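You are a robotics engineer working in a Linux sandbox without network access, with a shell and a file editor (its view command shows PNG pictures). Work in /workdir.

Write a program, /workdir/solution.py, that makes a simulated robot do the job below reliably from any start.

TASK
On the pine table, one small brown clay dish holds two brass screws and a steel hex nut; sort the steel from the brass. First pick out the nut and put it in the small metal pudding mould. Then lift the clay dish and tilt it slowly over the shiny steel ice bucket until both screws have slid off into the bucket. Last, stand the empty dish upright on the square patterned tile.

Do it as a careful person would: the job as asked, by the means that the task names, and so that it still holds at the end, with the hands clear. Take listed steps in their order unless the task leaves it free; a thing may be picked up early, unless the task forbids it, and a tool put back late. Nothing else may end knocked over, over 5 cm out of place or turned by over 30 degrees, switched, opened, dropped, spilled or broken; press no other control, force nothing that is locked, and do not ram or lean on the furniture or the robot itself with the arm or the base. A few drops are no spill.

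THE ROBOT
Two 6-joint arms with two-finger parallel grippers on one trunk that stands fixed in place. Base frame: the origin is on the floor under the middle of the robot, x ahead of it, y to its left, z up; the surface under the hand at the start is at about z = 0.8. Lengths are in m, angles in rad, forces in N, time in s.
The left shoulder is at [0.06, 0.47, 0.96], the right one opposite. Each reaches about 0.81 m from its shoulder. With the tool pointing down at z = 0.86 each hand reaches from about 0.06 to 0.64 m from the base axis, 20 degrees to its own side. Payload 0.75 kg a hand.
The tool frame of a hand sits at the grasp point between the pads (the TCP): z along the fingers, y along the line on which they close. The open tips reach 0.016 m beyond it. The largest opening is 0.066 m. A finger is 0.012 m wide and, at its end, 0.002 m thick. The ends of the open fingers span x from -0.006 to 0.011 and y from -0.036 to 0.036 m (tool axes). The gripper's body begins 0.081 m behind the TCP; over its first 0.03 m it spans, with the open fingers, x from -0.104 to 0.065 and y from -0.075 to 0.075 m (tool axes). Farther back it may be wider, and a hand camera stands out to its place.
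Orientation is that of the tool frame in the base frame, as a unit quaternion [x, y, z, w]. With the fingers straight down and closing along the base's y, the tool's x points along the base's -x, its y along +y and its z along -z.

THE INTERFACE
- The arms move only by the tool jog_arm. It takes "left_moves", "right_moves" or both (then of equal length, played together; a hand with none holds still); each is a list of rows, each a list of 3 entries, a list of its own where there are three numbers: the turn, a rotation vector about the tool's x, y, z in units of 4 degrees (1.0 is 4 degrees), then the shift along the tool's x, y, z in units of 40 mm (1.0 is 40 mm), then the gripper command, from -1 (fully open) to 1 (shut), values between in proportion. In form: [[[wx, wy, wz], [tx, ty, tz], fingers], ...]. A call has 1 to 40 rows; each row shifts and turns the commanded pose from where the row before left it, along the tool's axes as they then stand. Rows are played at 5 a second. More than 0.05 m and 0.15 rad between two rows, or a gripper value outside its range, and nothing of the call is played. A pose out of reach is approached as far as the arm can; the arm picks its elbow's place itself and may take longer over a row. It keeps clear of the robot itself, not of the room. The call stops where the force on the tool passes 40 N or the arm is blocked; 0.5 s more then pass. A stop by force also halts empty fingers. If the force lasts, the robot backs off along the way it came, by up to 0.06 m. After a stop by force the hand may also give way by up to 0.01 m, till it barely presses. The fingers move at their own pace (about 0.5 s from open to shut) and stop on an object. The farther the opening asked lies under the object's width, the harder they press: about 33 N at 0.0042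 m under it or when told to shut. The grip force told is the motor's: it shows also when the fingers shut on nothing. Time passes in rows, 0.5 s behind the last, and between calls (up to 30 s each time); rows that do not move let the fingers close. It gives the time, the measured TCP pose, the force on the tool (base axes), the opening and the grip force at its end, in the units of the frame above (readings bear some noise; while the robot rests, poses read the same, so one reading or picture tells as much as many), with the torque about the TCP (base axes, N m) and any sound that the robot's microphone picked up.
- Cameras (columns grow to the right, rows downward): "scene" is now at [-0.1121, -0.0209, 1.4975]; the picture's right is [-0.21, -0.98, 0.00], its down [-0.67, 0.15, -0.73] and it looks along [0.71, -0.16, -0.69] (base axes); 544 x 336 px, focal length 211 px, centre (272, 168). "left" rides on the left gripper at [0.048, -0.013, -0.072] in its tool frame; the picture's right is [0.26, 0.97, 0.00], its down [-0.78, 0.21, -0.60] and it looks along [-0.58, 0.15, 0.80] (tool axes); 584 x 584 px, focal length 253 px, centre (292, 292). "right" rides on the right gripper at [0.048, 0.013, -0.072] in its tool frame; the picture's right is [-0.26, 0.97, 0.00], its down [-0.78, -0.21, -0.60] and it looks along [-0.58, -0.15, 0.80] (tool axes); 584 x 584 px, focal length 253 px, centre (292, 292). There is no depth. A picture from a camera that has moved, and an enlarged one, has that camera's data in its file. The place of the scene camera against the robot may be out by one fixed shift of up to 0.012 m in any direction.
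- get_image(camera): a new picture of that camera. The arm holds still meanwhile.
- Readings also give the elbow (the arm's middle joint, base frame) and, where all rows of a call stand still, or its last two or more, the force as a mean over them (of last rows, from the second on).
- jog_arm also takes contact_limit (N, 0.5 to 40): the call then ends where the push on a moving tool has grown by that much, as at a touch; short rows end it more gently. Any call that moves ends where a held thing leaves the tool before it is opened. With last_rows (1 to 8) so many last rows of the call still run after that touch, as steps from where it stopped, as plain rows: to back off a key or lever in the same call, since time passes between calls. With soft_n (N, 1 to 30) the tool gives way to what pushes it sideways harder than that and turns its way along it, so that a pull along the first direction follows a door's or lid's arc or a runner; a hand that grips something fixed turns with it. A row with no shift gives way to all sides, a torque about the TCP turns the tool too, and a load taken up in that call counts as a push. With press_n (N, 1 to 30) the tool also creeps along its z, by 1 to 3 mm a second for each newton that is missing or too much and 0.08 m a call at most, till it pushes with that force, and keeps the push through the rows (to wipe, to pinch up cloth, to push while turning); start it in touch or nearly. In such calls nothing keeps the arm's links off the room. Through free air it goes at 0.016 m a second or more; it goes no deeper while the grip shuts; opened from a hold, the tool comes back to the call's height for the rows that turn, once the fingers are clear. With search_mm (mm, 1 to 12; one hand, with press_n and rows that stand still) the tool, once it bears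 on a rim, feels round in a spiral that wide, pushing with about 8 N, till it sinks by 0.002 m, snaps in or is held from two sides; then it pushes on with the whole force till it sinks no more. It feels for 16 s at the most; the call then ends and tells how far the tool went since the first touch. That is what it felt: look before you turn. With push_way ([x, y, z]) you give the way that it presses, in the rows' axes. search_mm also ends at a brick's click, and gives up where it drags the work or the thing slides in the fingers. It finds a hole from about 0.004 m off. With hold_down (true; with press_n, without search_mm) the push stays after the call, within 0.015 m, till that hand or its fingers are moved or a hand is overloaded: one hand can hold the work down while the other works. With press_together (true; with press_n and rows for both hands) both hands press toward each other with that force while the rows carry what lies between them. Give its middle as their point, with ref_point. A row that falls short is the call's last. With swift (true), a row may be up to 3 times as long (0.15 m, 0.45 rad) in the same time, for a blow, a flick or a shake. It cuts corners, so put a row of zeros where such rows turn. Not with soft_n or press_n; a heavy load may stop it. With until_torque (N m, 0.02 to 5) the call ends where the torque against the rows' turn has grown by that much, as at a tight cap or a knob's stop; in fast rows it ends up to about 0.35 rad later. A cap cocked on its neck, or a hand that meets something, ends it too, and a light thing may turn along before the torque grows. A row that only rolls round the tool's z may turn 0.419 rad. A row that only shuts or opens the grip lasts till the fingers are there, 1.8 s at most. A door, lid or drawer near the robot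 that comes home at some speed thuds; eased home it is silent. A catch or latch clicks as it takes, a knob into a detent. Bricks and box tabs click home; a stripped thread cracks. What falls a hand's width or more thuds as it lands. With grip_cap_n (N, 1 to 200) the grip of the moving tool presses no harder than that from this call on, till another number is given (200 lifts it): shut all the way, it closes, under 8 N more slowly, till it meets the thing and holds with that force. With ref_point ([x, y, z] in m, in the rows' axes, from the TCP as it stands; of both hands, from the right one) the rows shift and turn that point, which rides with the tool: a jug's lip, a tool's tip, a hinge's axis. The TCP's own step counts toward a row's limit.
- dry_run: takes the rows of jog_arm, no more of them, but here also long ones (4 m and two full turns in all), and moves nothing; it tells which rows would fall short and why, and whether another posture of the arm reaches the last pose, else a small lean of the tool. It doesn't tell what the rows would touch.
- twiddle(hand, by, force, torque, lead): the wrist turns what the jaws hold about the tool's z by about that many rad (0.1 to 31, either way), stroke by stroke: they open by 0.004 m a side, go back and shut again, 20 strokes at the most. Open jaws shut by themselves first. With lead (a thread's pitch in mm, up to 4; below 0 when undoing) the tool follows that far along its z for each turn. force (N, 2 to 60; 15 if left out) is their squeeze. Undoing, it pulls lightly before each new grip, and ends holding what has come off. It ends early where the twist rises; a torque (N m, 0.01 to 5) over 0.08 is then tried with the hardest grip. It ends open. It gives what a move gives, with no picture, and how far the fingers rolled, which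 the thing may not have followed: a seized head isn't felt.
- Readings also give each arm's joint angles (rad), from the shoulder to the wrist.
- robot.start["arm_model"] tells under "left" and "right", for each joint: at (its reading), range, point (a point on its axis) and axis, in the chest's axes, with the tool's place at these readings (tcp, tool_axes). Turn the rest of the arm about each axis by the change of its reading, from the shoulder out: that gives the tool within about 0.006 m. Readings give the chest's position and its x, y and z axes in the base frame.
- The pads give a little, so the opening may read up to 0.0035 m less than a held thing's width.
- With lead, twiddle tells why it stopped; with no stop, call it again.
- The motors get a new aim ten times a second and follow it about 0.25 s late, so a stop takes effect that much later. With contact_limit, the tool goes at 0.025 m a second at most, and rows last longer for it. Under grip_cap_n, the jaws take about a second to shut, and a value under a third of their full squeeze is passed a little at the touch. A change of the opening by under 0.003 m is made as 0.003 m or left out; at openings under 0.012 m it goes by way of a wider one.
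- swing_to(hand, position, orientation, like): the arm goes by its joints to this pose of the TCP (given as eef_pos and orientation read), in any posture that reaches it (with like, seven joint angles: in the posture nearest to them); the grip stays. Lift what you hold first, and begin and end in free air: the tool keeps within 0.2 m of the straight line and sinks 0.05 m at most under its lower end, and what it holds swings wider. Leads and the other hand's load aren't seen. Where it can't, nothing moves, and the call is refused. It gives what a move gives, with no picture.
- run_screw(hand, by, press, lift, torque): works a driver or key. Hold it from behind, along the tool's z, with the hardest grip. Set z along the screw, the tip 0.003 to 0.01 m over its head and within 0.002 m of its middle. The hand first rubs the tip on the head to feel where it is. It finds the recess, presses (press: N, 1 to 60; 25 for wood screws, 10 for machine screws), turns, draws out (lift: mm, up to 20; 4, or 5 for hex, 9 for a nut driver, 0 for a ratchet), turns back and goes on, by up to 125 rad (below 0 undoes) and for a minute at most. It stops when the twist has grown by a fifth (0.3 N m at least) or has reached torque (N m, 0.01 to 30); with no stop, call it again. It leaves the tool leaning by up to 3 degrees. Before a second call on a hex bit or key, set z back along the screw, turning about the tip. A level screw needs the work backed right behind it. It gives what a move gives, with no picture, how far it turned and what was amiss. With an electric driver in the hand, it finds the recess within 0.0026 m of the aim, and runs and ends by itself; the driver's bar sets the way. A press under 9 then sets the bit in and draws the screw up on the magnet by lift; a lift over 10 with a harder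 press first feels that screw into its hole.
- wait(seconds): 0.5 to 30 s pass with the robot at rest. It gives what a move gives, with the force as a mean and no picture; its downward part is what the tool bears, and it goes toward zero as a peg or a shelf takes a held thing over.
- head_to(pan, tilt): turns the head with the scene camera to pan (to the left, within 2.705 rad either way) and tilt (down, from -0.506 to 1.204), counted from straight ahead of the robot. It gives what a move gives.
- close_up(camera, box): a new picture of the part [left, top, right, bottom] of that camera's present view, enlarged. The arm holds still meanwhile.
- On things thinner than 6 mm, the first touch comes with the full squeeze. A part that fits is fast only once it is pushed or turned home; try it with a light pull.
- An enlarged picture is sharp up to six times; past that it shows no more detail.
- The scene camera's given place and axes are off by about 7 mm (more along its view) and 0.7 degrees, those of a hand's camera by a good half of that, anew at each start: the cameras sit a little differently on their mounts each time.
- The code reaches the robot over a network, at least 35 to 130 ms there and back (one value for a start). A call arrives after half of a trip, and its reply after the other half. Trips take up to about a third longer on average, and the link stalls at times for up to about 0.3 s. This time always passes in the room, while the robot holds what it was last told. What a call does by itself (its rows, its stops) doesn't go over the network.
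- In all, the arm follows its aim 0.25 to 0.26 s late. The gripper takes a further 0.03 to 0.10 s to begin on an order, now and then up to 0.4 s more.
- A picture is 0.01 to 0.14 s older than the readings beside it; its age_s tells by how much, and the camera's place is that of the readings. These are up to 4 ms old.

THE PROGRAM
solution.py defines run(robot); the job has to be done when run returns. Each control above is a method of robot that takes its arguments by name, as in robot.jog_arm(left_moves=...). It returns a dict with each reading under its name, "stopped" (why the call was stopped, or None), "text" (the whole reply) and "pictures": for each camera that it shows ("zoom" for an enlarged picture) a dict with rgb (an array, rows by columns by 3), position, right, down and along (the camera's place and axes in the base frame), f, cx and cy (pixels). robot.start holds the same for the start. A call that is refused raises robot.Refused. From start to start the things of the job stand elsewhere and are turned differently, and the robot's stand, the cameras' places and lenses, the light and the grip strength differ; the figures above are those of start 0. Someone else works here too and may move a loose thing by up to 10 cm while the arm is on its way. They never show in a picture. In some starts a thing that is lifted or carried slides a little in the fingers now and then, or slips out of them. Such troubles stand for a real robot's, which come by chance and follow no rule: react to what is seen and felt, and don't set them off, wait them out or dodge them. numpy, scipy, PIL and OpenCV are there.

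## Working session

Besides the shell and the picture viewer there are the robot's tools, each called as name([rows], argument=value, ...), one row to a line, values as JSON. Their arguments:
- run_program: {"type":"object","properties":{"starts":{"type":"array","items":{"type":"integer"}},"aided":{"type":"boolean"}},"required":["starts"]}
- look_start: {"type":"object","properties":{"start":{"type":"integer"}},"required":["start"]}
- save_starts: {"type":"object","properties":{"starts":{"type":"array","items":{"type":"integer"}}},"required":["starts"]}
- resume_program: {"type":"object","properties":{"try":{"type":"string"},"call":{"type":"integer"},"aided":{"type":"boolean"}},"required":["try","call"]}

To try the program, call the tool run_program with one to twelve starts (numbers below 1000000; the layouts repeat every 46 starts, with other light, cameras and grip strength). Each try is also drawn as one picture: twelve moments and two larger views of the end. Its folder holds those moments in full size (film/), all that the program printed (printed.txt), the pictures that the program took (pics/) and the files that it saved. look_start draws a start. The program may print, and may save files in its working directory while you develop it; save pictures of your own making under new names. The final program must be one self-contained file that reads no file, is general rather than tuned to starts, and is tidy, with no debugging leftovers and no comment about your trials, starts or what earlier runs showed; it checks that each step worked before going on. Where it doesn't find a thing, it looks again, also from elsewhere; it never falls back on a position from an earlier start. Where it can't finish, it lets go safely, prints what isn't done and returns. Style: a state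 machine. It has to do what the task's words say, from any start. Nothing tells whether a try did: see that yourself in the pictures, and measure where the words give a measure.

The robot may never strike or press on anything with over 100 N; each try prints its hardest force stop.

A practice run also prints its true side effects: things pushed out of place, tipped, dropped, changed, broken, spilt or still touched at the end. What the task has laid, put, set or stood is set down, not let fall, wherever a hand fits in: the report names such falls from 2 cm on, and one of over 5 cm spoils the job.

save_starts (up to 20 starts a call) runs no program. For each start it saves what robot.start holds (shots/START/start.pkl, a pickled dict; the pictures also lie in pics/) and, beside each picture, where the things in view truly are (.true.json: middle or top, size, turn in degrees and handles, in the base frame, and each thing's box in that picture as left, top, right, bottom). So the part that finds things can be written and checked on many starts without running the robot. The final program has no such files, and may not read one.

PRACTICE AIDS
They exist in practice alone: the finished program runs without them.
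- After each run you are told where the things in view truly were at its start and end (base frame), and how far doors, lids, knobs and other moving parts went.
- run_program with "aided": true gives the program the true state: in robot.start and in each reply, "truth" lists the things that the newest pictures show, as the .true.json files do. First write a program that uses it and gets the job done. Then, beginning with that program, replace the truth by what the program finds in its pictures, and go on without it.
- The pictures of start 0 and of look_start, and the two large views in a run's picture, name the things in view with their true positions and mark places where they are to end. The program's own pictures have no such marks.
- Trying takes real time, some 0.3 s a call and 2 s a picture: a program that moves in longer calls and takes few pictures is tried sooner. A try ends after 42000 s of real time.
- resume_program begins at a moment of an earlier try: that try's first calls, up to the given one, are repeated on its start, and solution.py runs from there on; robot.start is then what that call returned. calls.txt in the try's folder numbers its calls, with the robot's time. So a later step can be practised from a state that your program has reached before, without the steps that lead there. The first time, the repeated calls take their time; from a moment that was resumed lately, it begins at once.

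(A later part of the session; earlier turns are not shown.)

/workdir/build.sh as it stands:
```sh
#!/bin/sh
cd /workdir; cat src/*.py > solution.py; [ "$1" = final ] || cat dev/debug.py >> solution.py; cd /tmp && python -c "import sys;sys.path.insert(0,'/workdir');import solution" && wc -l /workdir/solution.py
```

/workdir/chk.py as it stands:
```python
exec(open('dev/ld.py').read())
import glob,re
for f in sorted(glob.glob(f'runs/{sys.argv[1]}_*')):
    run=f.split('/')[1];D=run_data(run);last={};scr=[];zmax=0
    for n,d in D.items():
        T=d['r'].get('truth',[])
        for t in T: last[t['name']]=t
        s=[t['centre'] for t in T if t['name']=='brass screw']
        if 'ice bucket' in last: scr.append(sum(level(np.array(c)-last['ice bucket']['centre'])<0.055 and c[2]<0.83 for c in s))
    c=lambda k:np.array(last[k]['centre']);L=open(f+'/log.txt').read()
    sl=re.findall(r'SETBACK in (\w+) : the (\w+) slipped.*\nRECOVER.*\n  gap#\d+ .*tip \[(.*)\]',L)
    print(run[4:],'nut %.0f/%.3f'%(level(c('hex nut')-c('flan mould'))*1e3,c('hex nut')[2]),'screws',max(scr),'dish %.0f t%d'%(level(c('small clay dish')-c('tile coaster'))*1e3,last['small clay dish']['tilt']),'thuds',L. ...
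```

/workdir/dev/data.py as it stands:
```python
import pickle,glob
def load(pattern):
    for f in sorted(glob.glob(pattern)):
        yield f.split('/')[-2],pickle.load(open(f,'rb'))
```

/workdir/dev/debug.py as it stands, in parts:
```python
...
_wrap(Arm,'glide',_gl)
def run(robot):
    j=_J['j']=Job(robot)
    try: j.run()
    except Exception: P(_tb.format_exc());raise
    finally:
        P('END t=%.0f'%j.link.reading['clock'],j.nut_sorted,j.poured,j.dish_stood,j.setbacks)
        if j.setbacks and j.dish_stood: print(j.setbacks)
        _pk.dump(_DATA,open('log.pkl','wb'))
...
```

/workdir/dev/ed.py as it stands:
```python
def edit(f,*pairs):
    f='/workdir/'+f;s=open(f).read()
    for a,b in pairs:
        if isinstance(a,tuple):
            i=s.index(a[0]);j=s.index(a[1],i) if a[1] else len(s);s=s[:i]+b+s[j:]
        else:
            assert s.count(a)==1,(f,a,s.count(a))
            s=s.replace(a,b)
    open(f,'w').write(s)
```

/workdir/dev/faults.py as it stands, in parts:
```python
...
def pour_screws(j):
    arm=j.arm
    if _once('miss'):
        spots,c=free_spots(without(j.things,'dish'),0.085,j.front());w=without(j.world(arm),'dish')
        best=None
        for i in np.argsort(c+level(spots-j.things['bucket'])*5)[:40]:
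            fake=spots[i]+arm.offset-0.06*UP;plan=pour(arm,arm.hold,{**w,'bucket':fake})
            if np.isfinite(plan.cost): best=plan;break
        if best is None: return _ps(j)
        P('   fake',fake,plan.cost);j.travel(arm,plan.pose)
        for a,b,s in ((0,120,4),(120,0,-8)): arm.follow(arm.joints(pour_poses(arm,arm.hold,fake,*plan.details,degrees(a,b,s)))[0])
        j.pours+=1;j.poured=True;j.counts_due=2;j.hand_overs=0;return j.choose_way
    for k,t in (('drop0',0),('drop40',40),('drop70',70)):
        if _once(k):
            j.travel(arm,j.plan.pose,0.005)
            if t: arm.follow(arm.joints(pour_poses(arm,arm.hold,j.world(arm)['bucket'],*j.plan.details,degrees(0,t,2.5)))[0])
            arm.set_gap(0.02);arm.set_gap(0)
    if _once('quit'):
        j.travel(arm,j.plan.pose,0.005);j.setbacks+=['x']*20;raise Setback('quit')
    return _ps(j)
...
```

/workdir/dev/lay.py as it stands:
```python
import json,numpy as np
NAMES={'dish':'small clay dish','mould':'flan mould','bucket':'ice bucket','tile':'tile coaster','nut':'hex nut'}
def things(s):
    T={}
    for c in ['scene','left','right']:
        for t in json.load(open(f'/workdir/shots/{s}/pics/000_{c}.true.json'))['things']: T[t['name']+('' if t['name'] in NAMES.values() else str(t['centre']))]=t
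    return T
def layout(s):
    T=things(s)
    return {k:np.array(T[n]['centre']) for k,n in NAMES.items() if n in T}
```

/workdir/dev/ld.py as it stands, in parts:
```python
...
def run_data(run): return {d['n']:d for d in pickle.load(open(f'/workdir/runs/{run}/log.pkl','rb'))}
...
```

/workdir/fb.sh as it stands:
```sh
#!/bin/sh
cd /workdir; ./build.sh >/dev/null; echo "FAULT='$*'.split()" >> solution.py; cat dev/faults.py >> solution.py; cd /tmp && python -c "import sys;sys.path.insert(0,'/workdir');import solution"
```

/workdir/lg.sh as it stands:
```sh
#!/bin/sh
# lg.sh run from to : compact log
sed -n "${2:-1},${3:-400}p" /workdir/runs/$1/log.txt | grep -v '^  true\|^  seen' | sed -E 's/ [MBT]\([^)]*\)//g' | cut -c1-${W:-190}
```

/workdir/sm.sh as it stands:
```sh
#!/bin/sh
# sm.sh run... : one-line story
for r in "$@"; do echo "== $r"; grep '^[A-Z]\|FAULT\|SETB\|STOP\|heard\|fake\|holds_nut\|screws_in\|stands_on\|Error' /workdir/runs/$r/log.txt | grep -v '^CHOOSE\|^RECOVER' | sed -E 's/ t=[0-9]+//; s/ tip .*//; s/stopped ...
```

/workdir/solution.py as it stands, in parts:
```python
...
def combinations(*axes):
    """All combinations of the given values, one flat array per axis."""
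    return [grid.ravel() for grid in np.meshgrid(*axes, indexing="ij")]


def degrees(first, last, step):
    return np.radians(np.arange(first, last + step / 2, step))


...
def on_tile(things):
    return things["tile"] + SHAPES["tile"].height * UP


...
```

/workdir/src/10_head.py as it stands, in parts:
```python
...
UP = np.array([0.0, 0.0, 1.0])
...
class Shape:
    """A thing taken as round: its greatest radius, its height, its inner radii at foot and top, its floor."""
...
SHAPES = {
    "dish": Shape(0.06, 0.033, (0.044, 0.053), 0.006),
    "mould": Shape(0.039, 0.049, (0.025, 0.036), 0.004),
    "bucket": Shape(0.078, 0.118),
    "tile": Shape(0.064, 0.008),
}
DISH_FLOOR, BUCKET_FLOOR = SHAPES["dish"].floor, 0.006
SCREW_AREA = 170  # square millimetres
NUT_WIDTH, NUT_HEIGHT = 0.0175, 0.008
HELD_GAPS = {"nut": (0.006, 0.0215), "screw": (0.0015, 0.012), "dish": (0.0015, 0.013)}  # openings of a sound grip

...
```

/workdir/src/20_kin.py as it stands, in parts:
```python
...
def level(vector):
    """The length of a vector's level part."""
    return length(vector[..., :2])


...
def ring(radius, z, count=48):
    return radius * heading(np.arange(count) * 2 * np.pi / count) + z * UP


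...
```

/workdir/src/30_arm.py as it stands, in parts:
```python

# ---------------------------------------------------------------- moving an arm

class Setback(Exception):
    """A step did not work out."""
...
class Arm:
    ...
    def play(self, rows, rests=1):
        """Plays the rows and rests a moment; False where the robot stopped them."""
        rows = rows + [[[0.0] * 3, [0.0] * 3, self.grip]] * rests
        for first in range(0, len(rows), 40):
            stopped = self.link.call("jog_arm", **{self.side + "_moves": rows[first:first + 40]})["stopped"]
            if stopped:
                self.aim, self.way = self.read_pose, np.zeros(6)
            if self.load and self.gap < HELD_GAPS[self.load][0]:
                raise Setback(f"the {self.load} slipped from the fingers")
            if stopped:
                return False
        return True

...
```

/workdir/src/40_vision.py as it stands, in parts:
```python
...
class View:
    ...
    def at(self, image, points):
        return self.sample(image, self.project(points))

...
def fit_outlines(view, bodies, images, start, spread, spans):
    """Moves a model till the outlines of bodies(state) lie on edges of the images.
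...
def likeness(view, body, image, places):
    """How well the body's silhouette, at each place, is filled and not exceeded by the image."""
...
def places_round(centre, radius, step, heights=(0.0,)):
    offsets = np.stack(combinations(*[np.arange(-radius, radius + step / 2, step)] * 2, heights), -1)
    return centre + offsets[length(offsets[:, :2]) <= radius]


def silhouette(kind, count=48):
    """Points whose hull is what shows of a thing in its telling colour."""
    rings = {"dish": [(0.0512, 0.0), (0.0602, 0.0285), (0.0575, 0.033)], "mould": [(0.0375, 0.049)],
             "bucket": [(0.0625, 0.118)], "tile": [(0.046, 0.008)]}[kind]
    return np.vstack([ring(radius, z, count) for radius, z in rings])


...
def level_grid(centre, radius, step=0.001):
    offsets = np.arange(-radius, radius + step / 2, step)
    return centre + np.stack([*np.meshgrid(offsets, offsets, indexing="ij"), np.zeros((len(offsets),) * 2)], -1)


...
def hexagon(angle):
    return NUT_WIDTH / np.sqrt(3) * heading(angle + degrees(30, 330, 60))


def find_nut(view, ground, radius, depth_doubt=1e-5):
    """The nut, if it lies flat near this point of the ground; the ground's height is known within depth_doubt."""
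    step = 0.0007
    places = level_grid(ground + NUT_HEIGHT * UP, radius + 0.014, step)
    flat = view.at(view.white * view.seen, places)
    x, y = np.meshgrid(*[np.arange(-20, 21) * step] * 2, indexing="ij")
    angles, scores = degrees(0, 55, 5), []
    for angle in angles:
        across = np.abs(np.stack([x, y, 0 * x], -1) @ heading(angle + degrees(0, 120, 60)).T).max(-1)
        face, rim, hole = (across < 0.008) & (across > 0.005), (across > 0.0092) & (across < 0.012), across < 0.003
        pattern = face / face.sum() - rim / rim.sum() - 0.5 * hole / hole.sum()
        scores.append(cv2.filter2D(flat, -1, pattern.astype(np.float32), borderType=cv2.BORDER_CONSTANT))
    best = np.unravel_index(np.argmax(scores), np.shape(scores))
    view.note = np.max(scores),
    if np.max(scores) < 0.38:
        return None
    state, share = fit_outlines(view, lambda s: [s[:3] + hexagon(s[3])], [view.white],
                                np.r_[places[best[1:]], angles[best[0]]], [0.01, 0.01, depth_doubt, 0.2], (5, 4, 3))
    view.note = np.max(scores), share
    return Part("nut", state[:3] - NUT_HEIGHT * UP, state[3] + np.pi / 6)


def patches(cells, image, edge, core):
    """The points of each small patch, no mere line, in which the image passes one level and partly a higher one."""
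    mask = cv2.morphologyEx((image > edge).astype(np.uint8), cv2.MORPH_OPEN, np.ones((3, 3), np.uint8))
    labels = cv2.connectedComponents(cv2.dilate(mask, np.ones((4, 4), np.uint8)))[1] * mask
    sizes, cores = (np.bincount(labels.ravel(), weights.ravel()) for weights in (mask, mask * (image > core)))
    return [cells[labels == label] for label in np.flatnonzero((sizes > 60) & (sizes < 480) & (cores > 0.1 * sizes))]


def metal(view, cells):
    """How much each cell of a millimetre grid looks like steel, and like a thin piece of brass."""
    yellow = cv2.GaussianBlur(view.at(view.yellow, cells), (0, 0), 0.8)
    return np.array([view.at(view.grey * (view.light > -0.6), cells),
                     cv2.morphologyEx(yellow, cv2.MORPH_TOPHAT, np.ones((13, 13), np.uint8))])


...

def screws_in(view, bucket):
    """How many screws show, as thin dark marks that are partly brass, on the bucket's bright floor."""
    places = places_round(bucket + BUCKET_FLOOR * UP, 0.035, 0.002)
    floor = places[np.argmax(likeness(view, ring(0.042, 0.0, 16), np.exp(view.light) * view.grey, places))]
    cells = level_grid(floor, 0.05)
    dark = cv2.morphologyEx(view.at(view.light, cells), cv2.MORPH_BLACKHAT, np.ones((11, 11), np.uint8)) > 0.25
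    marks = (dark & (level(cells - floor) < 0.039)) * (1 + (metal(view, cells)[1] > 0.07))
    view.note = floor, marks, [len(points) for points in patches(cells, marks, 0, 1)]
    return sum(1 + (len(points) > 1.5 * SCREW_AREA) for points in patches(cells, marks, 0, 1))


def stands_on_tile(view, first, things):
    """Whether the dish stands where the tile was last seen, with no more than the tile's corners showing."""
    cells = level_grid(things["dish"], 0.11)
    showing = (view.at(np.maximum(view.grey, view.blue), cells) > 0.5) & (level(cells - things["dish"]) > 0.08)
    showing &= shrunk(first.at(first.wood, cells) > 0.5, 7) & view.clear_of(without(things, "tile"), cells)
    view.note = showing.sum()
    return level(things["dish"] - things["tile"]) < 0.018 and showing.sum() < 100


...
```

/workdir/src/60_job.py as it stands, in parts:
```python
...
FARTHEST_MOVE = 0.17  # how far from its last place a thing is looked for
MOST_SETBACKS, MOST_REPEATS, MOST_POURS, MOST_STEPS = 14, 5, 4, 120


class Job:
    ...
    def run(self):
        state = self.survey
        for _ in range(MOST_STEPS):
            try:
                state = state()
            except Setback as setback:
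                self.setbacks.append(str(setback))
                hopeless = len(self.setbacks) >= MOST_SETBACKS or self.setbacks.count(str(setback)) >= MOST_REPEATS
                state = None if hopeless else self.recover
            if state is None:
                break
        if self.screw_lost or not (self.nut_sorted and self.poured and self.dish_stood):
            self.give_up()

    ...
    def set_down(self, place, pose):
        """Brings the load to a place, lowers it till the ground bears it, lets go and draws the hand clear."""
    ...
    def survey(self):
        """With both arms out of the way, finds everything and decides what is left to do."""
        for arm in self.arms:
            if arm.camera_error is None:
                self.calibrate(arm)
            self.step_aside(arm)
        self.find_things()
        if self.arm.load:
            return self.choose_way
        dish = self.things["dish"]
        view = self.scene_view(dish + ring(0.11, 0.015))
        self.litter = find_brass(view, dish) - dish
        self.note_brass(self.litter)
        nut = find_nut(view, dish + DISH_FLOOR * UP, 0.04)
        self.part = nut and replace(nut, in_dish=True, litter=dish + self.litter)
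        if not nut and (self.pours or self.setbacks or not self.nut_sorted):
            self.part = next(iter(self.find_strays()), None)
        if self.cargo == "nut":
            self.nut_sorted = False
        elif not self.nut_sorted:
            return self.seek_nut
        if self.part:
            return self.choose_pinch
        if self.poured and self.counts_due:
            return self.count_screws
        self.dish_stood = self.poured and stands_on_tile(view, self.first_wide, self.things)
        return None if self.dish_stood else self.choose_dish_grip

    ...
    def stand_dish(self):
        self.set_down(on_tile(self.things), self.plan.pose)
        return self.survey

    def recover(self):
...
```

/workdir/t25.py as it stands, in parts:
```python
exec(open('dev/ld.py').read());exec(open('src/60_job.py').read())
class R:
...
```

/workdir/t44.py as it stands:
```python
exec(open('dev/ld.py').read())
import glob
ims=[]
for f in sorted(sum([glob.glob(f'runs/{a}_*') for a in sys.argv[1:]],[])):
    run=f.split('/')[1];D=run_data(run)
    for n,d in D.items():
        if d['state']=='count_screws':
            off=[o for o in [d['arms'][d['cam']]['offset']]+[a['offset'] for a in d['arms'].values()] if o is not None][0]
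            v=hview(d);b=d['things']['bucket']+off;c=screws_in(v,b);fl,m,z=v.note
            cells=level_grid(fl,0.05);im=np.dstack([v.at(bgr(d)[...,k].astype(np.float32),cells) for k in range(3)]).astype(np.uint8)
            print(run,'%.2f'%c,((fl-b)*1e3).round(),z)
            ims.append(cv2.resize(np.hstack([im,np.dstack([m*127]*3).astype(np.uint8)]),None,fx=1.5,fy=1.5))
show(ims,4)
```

View /workdir/runs/027_start193/film.png

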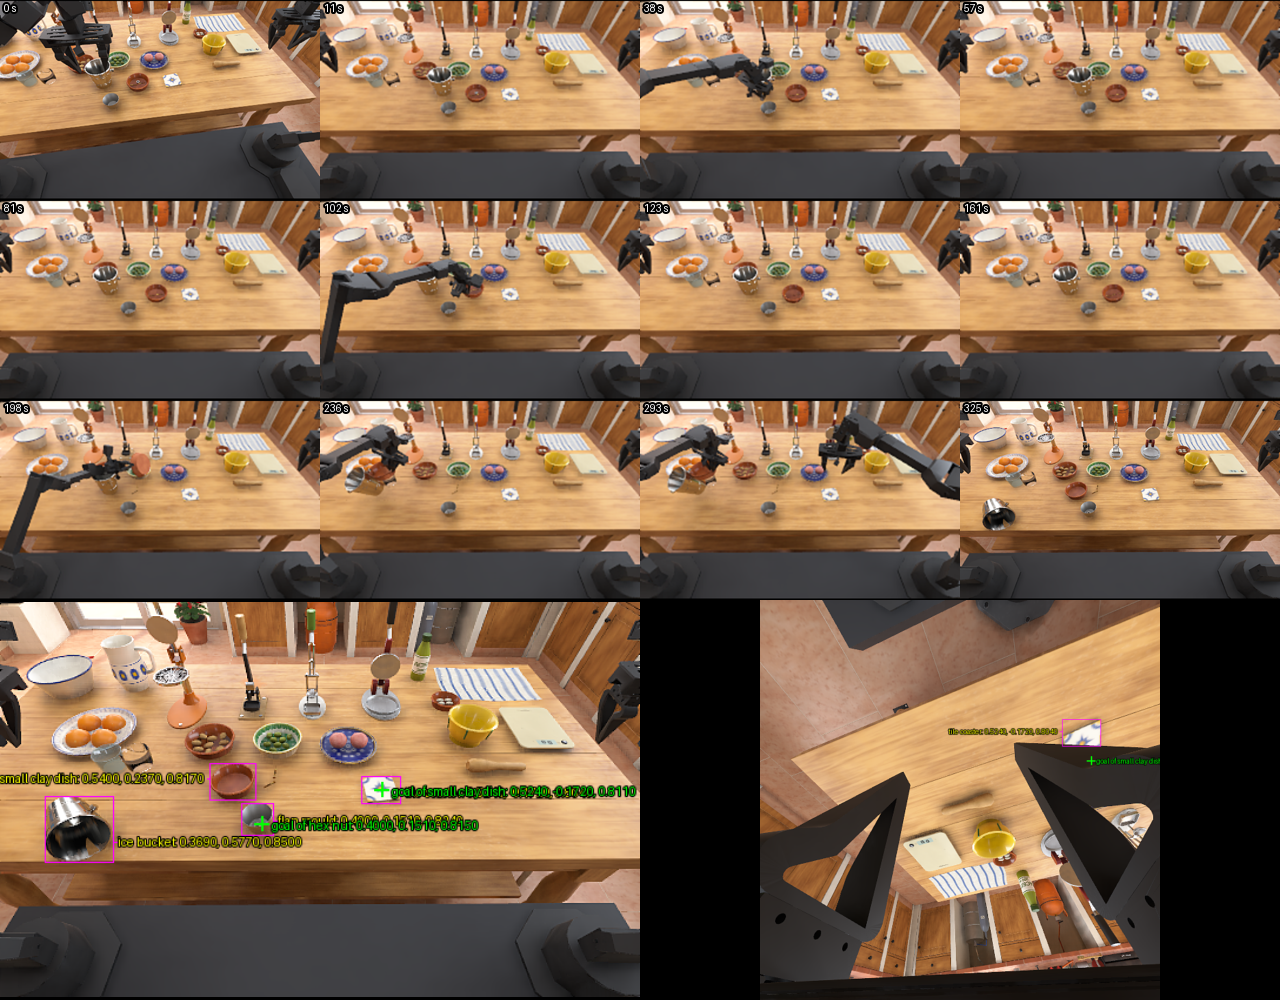

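```bash
cd /workdir && cat runs/0*/log.txt | grep "STOP" | sed -E 's/ *STOP [0-9]+ stopped in row [0-9]+ \((left|right) hand\)//; s/[0-9]+(\.[0-9]+)?/N/g' | cut -c1-110 | sort | uniq -c; grep -c "STOP.*force" runs/0[12]*/log.txt | grep -v ":0" | tr '\n' ' '; W=1500 ./sm.sh 027_start214
```

```text
      4 : the arm was blocked (forearm on something outside); the commanded pose is now th
      3 : the force on the tool passed its limit at N N (the readings are from after th
     10 : the force on the tool passed its limit at N N (the readings are from after the
     15 : the force on the tool passed its limit at N N (the readings are from after the 
     21 : the held thing left the tool; the commanded pose is now the measured one
runs/017_start10/log.txt:1 runs/017_start21/log.txt:3 runs/018_start17/log.txt:1 runs/018_start21/log.txt:4 runs/018_start9/log.txt:10 runs/020_start24/log.txt:4 runs/020_start9/log.txt:1 runs/025_start168/log.txt:4 == 027_start214
SURVEY #0|PICK_PART #17|PUT_PART #36| holds_nut True 2170 1.51|SURVEY #50|PICK_DISH #57| !! pick_dish : the bucket is not where it was|SURVEY #63|PICK_DISH #75| ** FAULT shallow|HAND_OVER #93|SURVEY #105|PICK_DISH #117| ** FAULT miss| fake [ 0.515 -0.003 0.744] 7.104807442758751|HAND_OVER #139|SURVEY #152|COUNT_SCREWS #164| screws_in 1 [139]|PICK_PART #177| !! pick_part : there is no grip on the screw|SURVEY #191|PICK_PART #203|PUT_PART #222|SURVEY #238|PICK_DISH #250|POUR_SCREWS #268| 274 ['heard: thud']|HAND_OVER #278|SURVEY #290|COUNT_SCREWS #302| screws_in 2 [157, 72]|SURVEY #305| stands_on_tile False 0 [-25.3 194.8 0. ]|PICK_DISH #317|STAND_DISH #336| STOP 337 9 (right hand): the held thing left the tool| !! stand_dish : the dish slipped from the fingers|SURVEY #340| stands_on_tile False 41 [ 0.7 164.2 -0. ]|PICK_DISH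 #352|STAND_DISH #368|SURVEY #382|PICK_PART #396|PUT_PART #420|SURVEY #438|PICK_DISH #452|HAND_OVER #468|SURVEY #480|PICK_DISH #492|POUR_SCREWS #516| 522 ['heard: thud']|HAND_OVER #526|SURVEY #542|COUNT_SCREWS #554| screws_in 3 [107, 226, 64]|SURVEY #557| stands_on_tile False 0 [-29.4 215.4 -0. ]|PICK_DISH #569|STAND_DISH #586| STOP 587 12 (right hand): the held thing left the tool| !! stand_dish : the dish slipped from the fingers|SURVEY #590| stands_on_tile False 22 [ 20.8 142.9 -0. ]|PICK_DISH #602|STAND_DISH #621|SURVEY #634| stands_on_tile True 0 [3.8 1.7 8. ]|END True True True ['the bucket is not where it was', 'there is no grip on the screw', 'the di
```

```bash
cd /workdir && sed -i "s/if d\['state'\]=='count_screws':/if d['state']=='count_screws' and d['cam']=='left' and abs(pose_of(d['rd'],'left')[0][2]-0.965)<0.03:/" t44.py; python t44.py 027 026
```

```text
026_start168 2.00 [-7.  9.  6.] [372]
026_start184 2.00 [-1.  1.  6.] [162, 144]
026_start197 2.00 [-13.   3.   6.] [138, 169]
026_start199 2.00 [-1.  7.  6.] [180, 124]
026_start207 2.00 [-1.  1.  6.] [159, 207]
026_start211 2.00 [-3.  1.  6.] [192, 156]
026_start220 2.00 [-3. -1.  6.] [385]
027_start186 0.00 [-25. -11.   6.] []
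027_start186 1.00 [-3. -7.  6.] [168]
027_start186 1.00 [-5.  7.  6.] [118]
027_start186 2.00 [ 5. -3.  6.] [167, 174]
027_start214 1.00 [ -3. -21.   6.] [139]
027_start214 2.00 [ -3. -17.   6.] [157, 72]
027_start214 3.00 [ -5. -23.   6.] [107, 226, 64]
```

View /workdir/v/a.png

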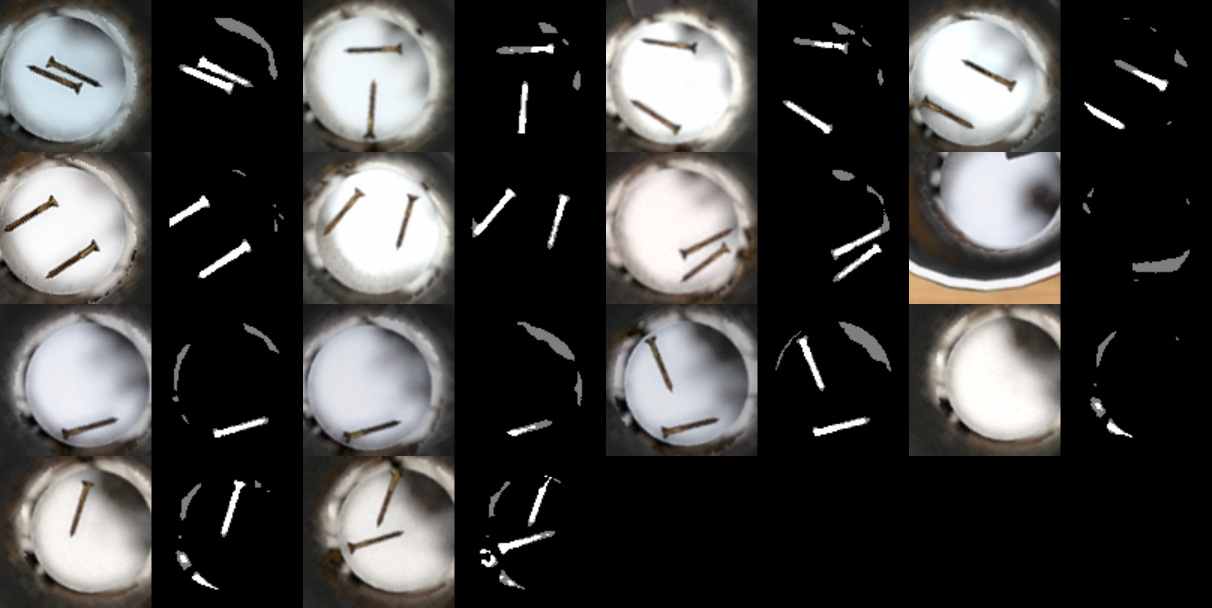

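```bash
cd /workdir && cat > e.py <<'E'
exec(open('dev/ed.py').read())
edit('src/40_vision.py',(('def screws_in','def stands_on_tile'),'''def screws_in(view, bucket):
    """How many screws show, as thin dark marks that are partly brass, on the bucket's bright floor."""
    rim, places = silhouette("bucket"), places_round(bucket, 0.06, 0.004)
    place = places[np.argmax(likeness(view, rim, view.grey, places))]
    place, share = fit_outlines(view, lambda s: [s + rim], [view.grey], place, [0.02, 0.02, 0.01], (16, 10, 6, 4))
    places = places_round(place + BUCKET_FLOOR * UP, 0.003, 0.001)
    floor = places[np.argmax(likeness(view, ring(0.042, 0.0, 16), np.exp(view.light) * view.grey, places))]
    floor = place + BUCKET_FLOOR * UP
    cells = level_grid(floor, 0.05)
    dark = cv2.morphologyEx(view.at(view.light, cells), cv2.MORPH_BLACKHAT, np.ones((11, 11), np.uint8)) > 0.25
    marks = (dark & (level(cells - floor) < 0.039)) * (1 + (metal(view, cells)[1] > 0.07))
    view.note = floor, marks, [len(points) for points in patches(cells, marks, 0, 1)], share
    return sum(1 + (len(points) > 1.5 * SCREW_AREA) for points in patches(cells, marks, 0, 1))


'''))
E
python e.py; sed -i 's/fl,m,z=v.note/fl,m,*z=v.note/' t44.py; python t44.py 027 026
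```

```text
026_start168 2.00 [-4. -1.  7.] [[367], np.float64(0.8487394957983193)]
026_start184 2.00 [ 1. -6.  8.] [[154, 159], np.float64(0.8478260869565217)]
026_start197 2.00 [-7. -6.  2.] [[143, 176], np.float64(0.8421052631578947)]
026_start199 2.00 [7. 0. 8.] [[182, 224], np.float64(0.9015151515151515)]
026_start207 2.00 [-2. -3. 12.] [[181, 197], np.float64(0.9669421487603306)]
026_start211 2.00 [ 1. -1.  3.] [[216, 161], np.float64(0.9590163934426229)]
026_start220 2.00 [-0. -5.  6.] [[353], np.float64(0.8449612403100775)]
027_start186 0.00 [-57.  -3.   4.] [[], np.float64(0.9369369369369369)]
027_start186 1.00 [ 6. -1.  6.] [[185], np.float64(0.873015873015873)]
027_start186 1.00 [ 6. -1.  6.] [[194], np.float64(0.888)]
027_start186 2.00 [ 5. -1.  6.] [[173, 174], np.float64(0.9032258064516129)]
027_start214 0.00 [-4. -6.  3.] [[], np.float64(0.9328358208955224)]
027_start214 1.00 [-4. -6.  4.] [[170], np.float64(0.9361702127659575)]
027_start214 2.00 [-6. -9.  4.] [[106, 175], np.float64(0.9384615384615385)]
```

View /workdir/v/a.png

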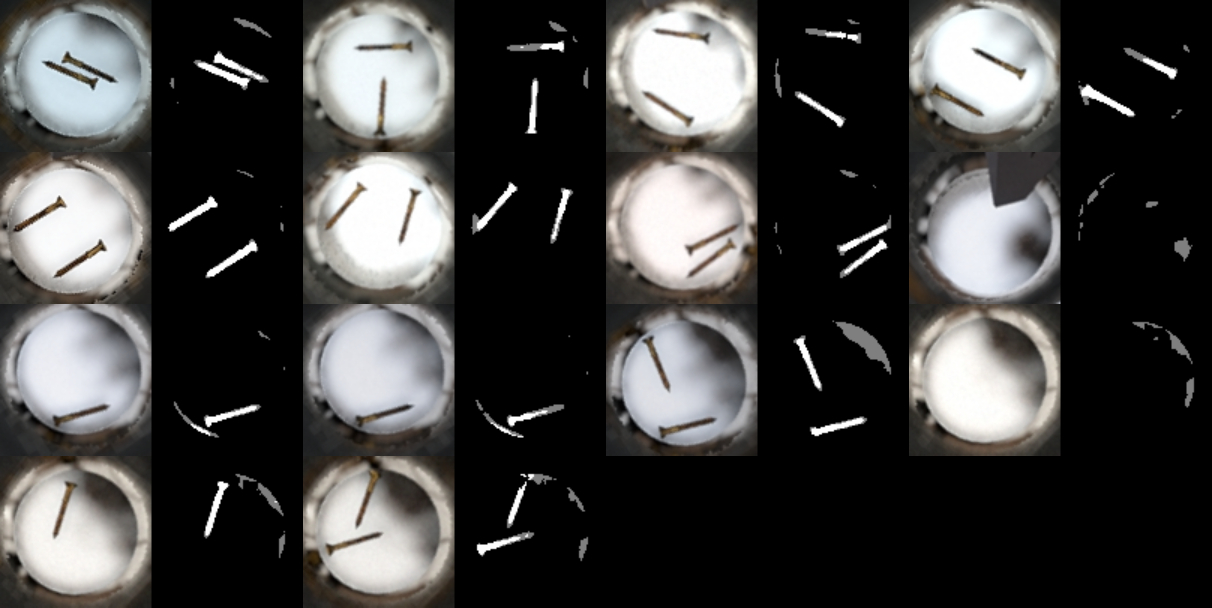

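```bash
cd /workdir && cat > e.py <<'E'
exec(open('dev/ed.py').read())
edit('src/40_vision.py',(('def screws_in','def stands_on_tile'),'''def screws_in(view, bucket):
    """How many screws show, as thin dark marks that are partly brass, on the bucket's bright floor."""
    rim, places = silhouette("bucket"), places_round(bucket, 0.06, 0.004)
    place = places[np.argmax(likeness(view, rim, view.grey, places))]
    place = fit_outlines(view, lambda s: [s + rim], [view.grey], place, [0.02, 0.02, 0.01], (16, 10, 6, 4))[0]
    cells = level_grid(place + SHAPES["bucket"].floor * UP, 0.05)
    dark = cv2.morphologyEx(view.at(view.light, cells), cv2.MORPH_BLACKHAT, np.ones((11, 11), np.uint8)) > 0.25
    marks = (dark & (level(cells - place) < 0.039)) * (1 + (metal(view, cells)[1] > 0.07))
    view.note = place + 0.006 * UP, marks, [len(points) for points in patches(cells, marks, 0, 1)]
    return sum(1 + (len(points) > 1.5 * SCREW_AREA) for points in patches(cells, marks, 0, 1))


'''))
edit('src/10_head.py',('DISH_FLOOR, BUCKET_FLOOR = SHAPES["dish"].floor, 0.006\nSCREW_AREA = 170  # square millimetres\nNUT_WIDTH, NUT_HEIGHT = 0.0175, 0.008\n',
 'DISH_FLOOR = SHAPES["dish"].floor\nNUT_WIDTH, NUT_HEIGHT = 0.0175, 0.008\nSCREW_AREA = 170  # square millimetres that a lying screw covers\n'),
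 ('"bucket": Shape(0.078, 0.118),','"bucket": Shape(0.078, 0.118, floor=0.006),'))
edit('src/30_arm.py',('''            if stopped:
                return False
''','''            if stopped and "blocked" in stopped:
                raise Setback(f"the {self.side} arm is blocked")
            if stopped:
                return False
'''),
('"""Plays the rows and rests a moment; False where the robot stopped them."""','"""Plays the rows and rests a moment; False where a force stopped them."""'))
edit('src/60_job.py',
('''        self.dish_stood = self.poured and stands_on_tile(''','''        self.dish_stood = self.dish_stood and self.poured and stands_on_tile('''),
('''        self.set_down(on_tile(self.things), self.plan.pose)
''','''        self.set_down(on_tile(self.things), self.plan.pose)
        self.dish_stood = True
'''),
('''            except Setback as setback:
                self.setbacks.append(str(setback))
                hopeless''','''            except MISHAPS as setback:
                self.setbacks.append(str(setback))
                hopeless'''),
(('''            except Setback as setback:
                self.setbacks.append(str(setback))
        steps''','def run(robot)'),'''            except MISHAPS as setback:
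                self.setbacks.append(str(setback))
        steps = {
            "the nut is not in the mould": self.nut_sorted,
            "the screws are not both in the bucket": self.poured and not self.screw_lost,
            "the dish is not on the tile": self.dish_stood,
            f"the {self.arm.load} is still held": not self.arm.load,
        }
        print("Not done:", "; ".join(text for text, done in steps.items() if not done))
        print("Setbacks:", "; ".join(dict.fromkeys(self.setbacks)))


'''),
('MOST_SETBACKS, MOST_REPEATS, MOST_POURS, MOST_STEPS = 14, 5, 4, 120\n','MOST_SETBACKS, MOST_REPEATS, MOST_POURS, MOST_STEPS = 14, 5, 4, 120\nMISHAPS = (Setback, np.linalg.LinAlgError, cv2.error)  # a picture that cannot be made out is a setback too\n'))
open('build.sh','w').write('''#!/bin/sh
cd /workdir
if [ "$1" = final ]; then cat src/*.py | grep -v '^ *view.note = ' > solution.py; else cat src/*.py dev/debug.py > solution.py; fi
cd /tmp && python -c "import sys;sys.path.insert(0,'/workdir');import solution" && wc -l /workdir/solution.py
''')
E
python e.py; ./build.sh final; grep -n "note\b" solution.py; awk 'length>120{print FILENAME":"FNR": "$0}' src/*.py | grep -v view.note; python - <<'E'
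import re,ast
s=open('/workdir/solution.py').read();t=ast.parse(s)
names=[n.name for n in ast.walk(t) if isinstance(n,(ast.FunctionDef,ast.ClassDef))]+[x.id for n in t.body if isinstance(n,ast.Assign) for x in ast.walk(n.targets[0]) if isinstance(x,ast.Name)]
names+=list({n.attr for n in ast.walk(t) if isinstance(n,ast.Attribute) and isinstance(n.ctx,ast.Store)})
print([n for n in names if len(re.findall(r'\b'+n+r'\b',s))<2])
for f in ast.walk(t):
    if isinstance(f,ast.FunctionDef):
        st={n.id for n in ast.walk(f) if isinstance(n,ast.Name) and isinstance(n.ctx,ast.Store)}|{a.arg for a in f.args.args};ld={n.id for n in ast.walk(f) if isinstance(n,ast.Name) and isinstance(n.ctx,ast.Load)}
        if st-ld-{'_','self'}: print(f.name,st-ld-{'_','self'})
E
```

```text
1722 /workdir/solution.py
src/40_vision.py:25:         typical = [np.median(image[wood]) for image in (redness, self.yellow, green)] if wood.any() else (0.26, 0.45, 5.1)
src/40_vision.py:278:     """How well what the dark arms and the dish leave in sight of a thing matches an earlier view (NaN if too little)."""
src/50_plan.py:147:     yaw, pitch, ahead, aside = combinations(degrees(0, 354, 6), degrees(-20, 45, 5), [0, 0.002, 0.004, 0.006], [-0.002, 0, 0.002])
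src/50_plan.py:155:     cost += (pitch / 0.5) ** 2 + (skew / 0.4) ** 2 + 100 * np.abs(aside) + ((ahead - 0.009 * np.sin(pitch)) / 0.003) ** 2
[]
find_nut {'share'}
```

```bash
cd /workdir && cat > e.py <<'E'
exec(open('dev/ed.py').read())
edit('src/40_vision.py',
('''        typical = [np.median(image[wood]) for image in (redness, self.yellow, green)] if wood.any() else (0.26, 0.45, 5.1)
        wood_red, wood_yellow, wood_light = typical
''','''        samples = np.array([redness, self.yellow, green])[:, wood]
        wood_red, wood_yellow, wood_light = np.median(samples, 1) if wood.any() else (0.26, 0.45, 5.1)
'''),
('"""How well what the dark arms and the dish leave in sight of a thing matches an earlier view (NaN if too little)."""','"""How well what the arms and the dish leave in sight of a thing matches an earlier view (NaN if too little)."""'),
('''    state, share = fit_outlines(view, lambda s: [s[:3] + hexagon(s[3])], [view.white],
                                np.r_[places[best[1:]], angles[best[0]]], [0.01, 0.01, depth_doubt, 0.2], (5, 4, 3))
    view.note = np.max(scores), share
''','''    state = fit_outlines(view, lambda s: [s[:3] + hexagon(s[3])], [view.white],
                         np.r_[places[best[1:]], angles[best[0]]], [0.01, 0.01, depth_doubt, 0.2], (5, 4, 3))[0]
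'''))
edit('src/50_plan.py',
('''combinations(degrees(0, 354, 6), degrees(-20, 45, 5), [0, 0.002, 0.004, 0.006], [-0.002, 0, 0.002])''','''combinations(degrees(0, 354, 6), degrees(-20, 45, 5),
                                            [0, 0.002, 0.004, 0.006], [-0.002, 0, 0.002])'''),
('''    cost += (pitch / 0.5) ** 2 + (skew / 0.4) ** 2 + 100 * np.abs(aside) + ((ahead - 0.009 * np.sin(pitch)) / 0.003) ** 2
''','''    cost += (pitch / 0.5) ** 2 + (skew / 0.4) ** 2
    cost += 100 * np.abs(aside) + ((ahead - 0.009 * np.sin(pitch)) / 0.003) ** 2
'''))
edit('src/30_arm.py',('''

# ---------------------------------------------------------------- moving an arm''','''

# ---------------------------------------------------------------- moving an arm'''))
E
python e.py; sed -i 's/^    spots,c=free_spots(without(j.things,.dish.),0.085/&/' dev/faults.py; sed -i "s/plan=pour(arm,arm.hold,{\*\*w,'bucket':fake})/plan=pour(arm,arm.hold,{**w,'bucket':fake,'real':w['bucket']});SHAPES.pop('real')/; s/fake=spots\[i\]+arm.offset-0.06\*UP;/SHAPES['real']=SHAPES['bucket'];&/" dev/faults.py; ./build.sh; cat -s solution.py | grep -n -B3 "^# -----" | head -60
```

```text
1818 /workdir/solution.py
47-    def shifted(self, offset):
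48-        return replace(self, place=self.place + offset, litter=self.litter + offset)
49-
50:# ---------------------------------------------------------------- geometry and kinematics
--
147-def lifted(pose, height):
148-    return pose[0] + height * UP, pose[1]
149-
150:# ---------------------------------------------------------------- moving an arm
--
304-        self.grip = float(np.clip(1 - 2 * gap / FULL_GAP, -1, 1))
305-        self.play([], rests=4)
306-
307:# ---------------------------------------------------------------- seeing
--
692-    view.straighten(lean)
693-    return view
694-
695:# ---------------------------------------------------------------- planning
--
993-    wrist = (pose[0] - arm.lean @ pose[1] @ WRIST_TO_TIP - SHOULDER[arm.side]) * [1, 1, 0]
994-    return pose[0] - wrist / length(wrist) * 1.15 * max(arm.joints(pose)[1] - 0.57, 0), pose[1]
995-
996:# ---------------------------------------------------------------- the job
```

run_program(starts=[186,197,193,232,243,255,260,266], aided=true)

```text
start 186: the program ran to its end; ended at 227 s after 205 calls; force stops 0; side effects: none; picture: runs/028_start186/film.png
truly, at the start (base frame, m): hex nut middle [0.531, -0.077, 0.81], turned 93.0 degrees; flan mould middle [0.38, 0.095, 0.824], turned -55.0 degrees; small clay dish middle [0.52, -0.077, 0.817], turned 90.0 degrees; ice bucket middle [0.56, 0.093, 0.859], turned 90.0 degrees; brass screw middle [0.519, -0.097, 0.81], turned 96.0 degrees; tile coaster middle [0.492, -0.223, 0.804], turned -91.0 degrees
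truly, at the end (base frame, m): flan mould middle [0.379, 0.095, 0.824], turned -55.0 degrees; small clay dish middle [0.487, -0.218, 0.825], turned -1.0 degrees; ice bucket middle [0.56, 0.093, 0.859], turned 90.0 degrees; brass screw middle [0.572, 0.12, 0.807], turned -28.0 degrees; brass screw middle [0.561, 0.089, 0.807], turned -155.0 degrees; tile coaster middle [0.492, -0.223, 0.804], turned -91.0 degrees

start 197: the program ran to its end; ended at 244 s after 206 calls; force stops 0; side effects: none; picture: runs/028_start197/film.png
truly, at the start (base frame, m): hex nut middle [0.581, -0.017, 0.81], turned 93.0 degrees; flan mould middle [0.449, 0.003, 0.824], turned -93.0 degrees; small clay dish middle [0.57, -0.017, 0.817], turned 90.0 degrees; ice bucket middle [0.61, 0.153, 0.859], turned 90.0 degrees; brass screw middle [0.562, 0.006, 0.81], turned 89.0 degrees; brass screw middle [0.569, -0.037, 0.81], turned 96.0 degrees; tile coaster middle [0.459, -0.197, 0.804], turned 172.0 degrees
truly, at the end (base frame, m): flan mould middle [0.449, 0.003, 0.824], turned -93.0 degrees; small clay dish middle [0.463, -0.205, 0.825], turned -37.0 degrees; ice bucket middle [0.61, 0.153, 0.859], turned 90.0 degrees; brass screw middle [0.61, 0.166, 0.807], turned -167.0 degrees; brass screw middle [0.603, 0.144, 0.807], turned -163.0 degrees; tile coaster middle [0.459, -0.197, 0.804], turned 172.0 degrees
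truly, parts that move: olive pitter lever turns from 0 (shut) to 80 (open) degrees: -0 at the start, -0 to -0 on the way, -0 at the end; almond cracker lever turns from 0 (shut) to 80 (open) degrees: -0 at the start, -0 to -0 on the way, -0 at the end

start 193: the program ran to its end; ended at 220 s after 191 calls; force stops 0; side effects: none; picture: runs/028_start193/film.png
truly, at the start (base frame, m): hex nut middle [0.531, 0.016, 0.81], turned 93.0 degrees; flan mould middle [0.4, 0.151, 0.824], turned -81.0 degrees; small clay dish middle [0.52, 0.016, 0.817], turned 90.0 degrees; ice bucket middle [0.559, 0.204, 0.859], turned 82.0 degrees; brass screw middle [0.512, 0.039, 0.81], turned 89.0 degrees; brass screw middle [0.519, -0.004, 0.81], turned 96.0 degrees; tile coaster middle [0.524, -0.172, 0.804], turned 7.0 degrees
truly, at the end (base frame, m): hex nut middle [0.391, 0.153, 0.808], turned 99.0 degrees; flan mould middle [0.4, 0.151, 0.824], turned -81.0 degrees; small clay dish middle [0.524, -0.171, 0.825], turned 39.0 degrees; ice bucket middle [0.559, 0.204, 0.859], turned 82.0 degrees; brass screw middle [0.58, 0.183, 0.808], turned 47.0 degrees; brass screw middle [0.579, 0.216, 0.807], turned 149.0 degrees; tile coaster middle [0.524, -0.172, 0.804], turned 7.0 degrees
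['the dish is not where it was']

start 232: the program ran to its end; ended at 255 s after 230 calls; force stops 0; side effects: none; picture: runs/028_start232/film.png
truly, at the start (base frame, m): hex nut middle [0.531, -0.077, 0.81], turned 93.0 degrees; flan mould middle [0.38, 0.095, 0.824], turned -55.0 degrees; small clay dish middle [0.52, -0.077, 0.817], turned 90.0 degrees; ice bucket middle [0.56, 0.093, 0.859], turned 90.0 degrees; brass screw middle [0.512, -0.054, 0.81], turned 89.0 degrees; brass screw middle [0.519, -0.097, 0.81], turned 96.0 degrees; tile coaster middle [0.492, -0.223, 0.804], turned -91.0 degrees
truly, at the end (base frame, m): hex nut middle [0.385, 0.104, 0.808], turned 130.0 degrees; flan mould middle [0.38, 0.095, 0.824], turned -55.0 degrees; small clay dish middle [0.49, -0.222, 0.825], turned -31.0 degrees; ice bucket middle [0.56, 0.093, 0.859], turned 90.0 degrees; brass screw middle [0.569, 0.103, 0.807], turned -28.0 degrees; brass screw middle [0.535, 0.079, 0.808], turned 121.0 degrees; tile coaster middle [0.492, -0.223, 0.804], turned -91.0 degrees
truly, parts that move: olive pitter lever turns from 0 (shut) to 80 (open) degrees: -0 at the start, -0 to -0 on the way, -0 at the end
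['the dish is not where it was']

start 243: the program ran to its end; ended at 334 s after 278 calls; force stops 0; side effects: none; picture: runs/028_start243/film.png
truly, at the start (base frame, m): hex nut middle [0.581, -0.017, 0.81], turned 93.0 degrees; flan mould middle [0.449, 0.003, 0.824], turned -93.0 degrees; small clay dish middle [0.57, -0.017, 0.817], turned 90.0 degrees; ice bucket middle [0.61, 0.153, 0.859], turned 90.0 degrees; brass screw middle [0.562, 0.006, 0.81], turned 89.0 degrees; brass screw middle [0.569, -0.037, 0.81], turned 96.0 degrees; tile coaster middle [0.459, -0.197, 0.804], turned 172.0 degrees
truly, at the end (base frame, m): flan mould middle [0.432, -0.007, 0.824], turned -84.0 degrees; small clay dish middle [0.459, -0.194, 0.825], turned -114.0 degrees; ice bucket middle [0.61, 0.153, 0.859], turned 90.0 degrees; tile coaster middle [0.459, -0.197, 0.804], turned 172.0 degrees
truly, parts that move: olive pitter lever turns from 0 (shut) to 80 (open) degrees: -0 at the start, -0 to -0 on the way, -0 at the end; almond cracker lever turns from 0 (shut) to 80 (open) degrees: -0 at the start, -0 to -0 on the way, -0 at the end
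['the dish is not where it was', 'the mould is not where it was']

start 255: the program ran to its end; ended at 185 s after 167 calls; force stops 0; side effects: none; picture: runs/028_start255/film.png
truly, at the start (base frame, m): flan mould middle [0.425, 0.156, 0.824], turned 151.0 degrees; small clay dish middle [0.52, 0.018, 0.817], turned 90.0 degrees; ice bucket middle [0.56, 0.188, 0.859], turned 90.0 degrees; brass screw middle [0.512, 0.041, 0.81], turned 89.0 degrees; tile coaster middle [0.422, -0.157, 0.804], turned -150.0 degrees
truly, at the end (base frame, m): hex nut middle [0.426, 0.153, 0.808], turned 94.0 degrees; flan mould middle [0.425, 0.156, 0.824], turned 151.0 degrees; small clay dish middle [0.425, -0.155, 0.825], turned -10.0 degrees; ice bucket middle [0.56, 0.188, 0.859], turned 90.0 degrees; brass screw middle [0.549, 0.197, 0.807], turned -128.0 degrees; brass screw middle [0.564, 0.219, 0.808], turned 177.0 degrees; tile coaster middle [0.422, -0.157, 0.804], turned -150.0 degrees
truly, parts that move: almond cracker lever turns from 0 (shut) to 80 (open) degrees: -0 at the start, -0 to -0 on the way, -0 at the end

start 260: the program ran to its end; ended at 221 s after 189 calls; force stops 0; side effects: none; picture: runs/028_start260/film.png
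truly, at the start (base frame, m): hex nut middle [0.581, -0.06, 0.81], turned 93.0 degrees; flan mould middle [0.39, 0.063, 0.824], turned 178.0 degrees; small clay dish middle [0.57, -0.06, 0.817], turned 90.0 degrees; ice bucket middle [0.61, 0.11, 0.859], turned 90.0 degrees; brass screw middle [0.562, -0.037, 0.81], turned 89.0 degrees; brass screw middle [0.569, -0.08, 0.81], turned 96.0 degrees; tile coaster middle [0.55, -0.215, 0.804], turned 56.0 degrees
truly, at the end (base frame, m): flan mould middle [0.39, 0.063, 0.824], turned 178.0 degrees; small clay dish middle [0.547, -0.21, 0.825], turned 42.0 degrees; ice bucket middle [0.61, 0.11, 0.859], turned 90.0 degrees; brass screw middle [0.609, 0.12, 0.807], turned -170.0 degrees; brass screw middle [0.603, 0.094, 0.808], turned -124.0 degrees; tile coaster middle [0.55, -0.215, 0.804], turned 56.0 degrees
['the dish is not where it was']

start 266: the program ran to its end; ended at 196 s after 173 calls; force stops 0; side effects: none; picture: runs/028_start266/film.png
truly, at the start (base frame, m): flan mould middle [0.438, 0.239, 0.824], turned 23.0 degrees; small clay dish middle [0.57, -0.027, 0.817], turned 90.0 degrees; ice bucket middle [0.61, 0.143, 0.859], turned 90.0 degrees; tile coaster middle [0.531, -0.252, 0.804], turned 142.0 degrees
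truly, at the end (base frame, m): hex nut middle [0.428, 0.237, 0.808], turned 110.0 degrees; flan mould middle [0.438, 0.239, 0.824], turned 23.0 degrees; small clay dish middle [0.547, -0.258, 0.825], turned 50.0 degrees; ice bucket middle [0.61, 0.143, 0.859], turned 90.0 degrees; brass screw middle [0.637, 0.166, 0.824], turned -128.0 degrees; brass screw middle [0.613, 0.151, 0.807], turned 147.0 degrees; tile coaster middle [0.531, -0.252, 0.804], turned 142.0 degrees
truly, parts that move: olive pitter lever turns from 0 (shut) to 80 (open) degrees: -0 at the start, -0 to -0 on the way, -0 at the end; almond cracker lever turns from 0 (shut) to 80 (open) degrees: -0 at the start, -0 to -0 on the way, -0 at the end
```

```bash
cd /workdir && python chk.py 028; W=1000 ./sm.sh 028_start243 028_start266; grep -h screws_in runs/028_*/log.txt | tr '\n' ' '; echo; W=190 ./lg.sh 028_start266 | tail -22; cat > t45.py <<'E'
exec(open('dev/ld.py').read())
for run in sys.argv[1:]:
  last=None
  for n,d in run_data(run).items():
    for t in d['r'].get('truth',[]):
        if t['name']==NAMES['mould']:
            c=np.array(t['centre'])
            if last is not None and level(c-last[1])>0.002: print(run,'mould',last[0],n,d['state'],((c-last[1])*1e3).round())
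            last=n,c
E
python t45.py 028_start243
```

```text
start186 nut 11/0.808 screws 2 dish 7 t0 thuds 2 HO 2 look 0 [] loose 0 regrip 3
start193 nut 9/0.808 screws 2 dish 1 t0 thuds 2 HO 1 look 0 [] loose 0 regrip 2
start197 nut 10/0.808 screws 2 dish 9 t0 thuds 1 HO 2 look 0 [] loose 0 regrip 3
start232 nut 10/0.808 screws 2 dish 2 t0 thuds 0 HO 2 look 0 [] loose 0 regrip 3
start243 nut 11/0.808 screws 2 dish 3 t0 thuds 2 HO 4 look 0 [] loose 0 regrip 4
start255 nut 3/0.808 screws 2 dish 4 t0 thuds 1 HO 1 look 0 [] loose 0 regrip 2
start260 nut 11/0.808 screws 2 dish 6 t0 thuds 2 HO 1 look 0 [] loose 0 regrip 2
start266 nut 10/0.808 screws 2 dish 17 t0 thuds 2 HO 1 look 0 [] loose 0 regrip 2
== 028_start243
SURVEY #0|PICK_PART #17|PUT_PART #36| holds_nut True 2188 1.39|SURVEY #51|PICK_DISH #58|HAND_OVER #77|SURVEY #88|PICK_DISH #95|POUR_SCREWS #110| 117 ['heard: thud, thud']|HAND_OVER #121|SURVEY #134|COUNT_SCREWS #146| screws_in 2 [180, 177]|SURVEY #149|PICK_DISH #161| !! sight : the dish is not where it was|SURVEY #171|PICK_DISH #183|HAND_OVER #199| !! hand_over : the mould is not where it was|SURVEY #202|HAND_OVER #208|SURVEY #221|PICK_DISH #233|STAND_DISH #251|SURVEY #264| stands_on_tile True 0 [0.8 1.7 8. ]|END True True True ['the dish is not where it was', 'the mould is not where it was']|

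== 028_start266
SURVEY #0|PICK_PART #17|PUT_PART #40| holds_nut True 2449 0.87|SURVEY #56|PICK_DISH #63|POUR_SCREWS #81| 87 ['heard: thud, thud']|HAND_OVER #91|SURVEY #103|COUNT_SCREWS #115| screws_in 2 [175, 84]|SURVEY #118|PICK_DISH #130|STAND_DISH #146|SURVEY #159| stands_on_tile True 1 [16.3 -5.8 8. ]|END True True True []|

    screws_in 2 [177, 179]     screws_in 2 [176, 191]     screws_in 2 [149, 145]     screws_in 2 [185, 189]     screws_in 2 [180, 177]     screws_in 4 [363, 130, 96]     screws_in 2 [235, 171]     screws_in 2 [175, 84] 
CHOOSE_DISH_GRIP #130 t=148 left
  plan pick_dish right cost 0.0 tilt 14 stretch 0.531
PICK_DISH #130 t=148 right
  gap#131 0.026 -> 0.0260 0.1 tip [ 0.299 -0.47   1.15 ]
  look#136 tile [-3.  3.]
  sight#137 dish off [  7.6 -20.2   4.1] lean [3.  4.6] [0.99 0.99 0.99 0.99]
  sight#140 dish off [ 11.5 -24.2   3.6] lean [3.2 4.9] [0.93 0.93 0.93 0.93]
  sight#142 dish off [ 12.4 -22.8   3.7] lean [3.4 5.4] [0.92 0.92 0.92 0.95]
  glide#143 miss [-0.3  0.3  0.1] F [-13.4, -13.1, 2.8]
  gap#144 0.000 -> 0.0070 33.4 tip [ 0.434 -0.047  0.814]
CHOOSE_WAY #145 t=172 right
  hold#146 poured True [48.4 -0.   9.2] up in tool [-0.01 -0.26 -0.97] gap 0.0069 N(0.428,0.237,0.808 t0) D(0.475,-0.011,0.843 t2) S(0.637,0.166,0.824 t90) S(0.613,0.151,0.807 t90)
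  plan stand_dish right cost 0.0 tilt 15 stretch 0.515
STAND_DISH #146 t=172 right
  look#150 tile None
    resemblance tile 0.95 4287
  load#151 off [ 12.4 -22.8   3.7] was [ 12.4 -22.8   3.7] N(0.428,0.237,0.808 t0) D(0.546,-0.254,0.866 t3) S(0.637,0.166,0.824 t90) S(0.613,0.151,0.807 t90)
  gap#158 0.020 -> 0.0198 0.1 tip [ 0.505 -0.227  0.82 ]
SURVEY #159 t=188 right
    find_nut None [0.1]
    stands_on_tile True 1 [16.3 -5.8  8. ]
END t=192 True True True []
028_start243 mould 199 201 hand_over [-16. -11.   0.]
```

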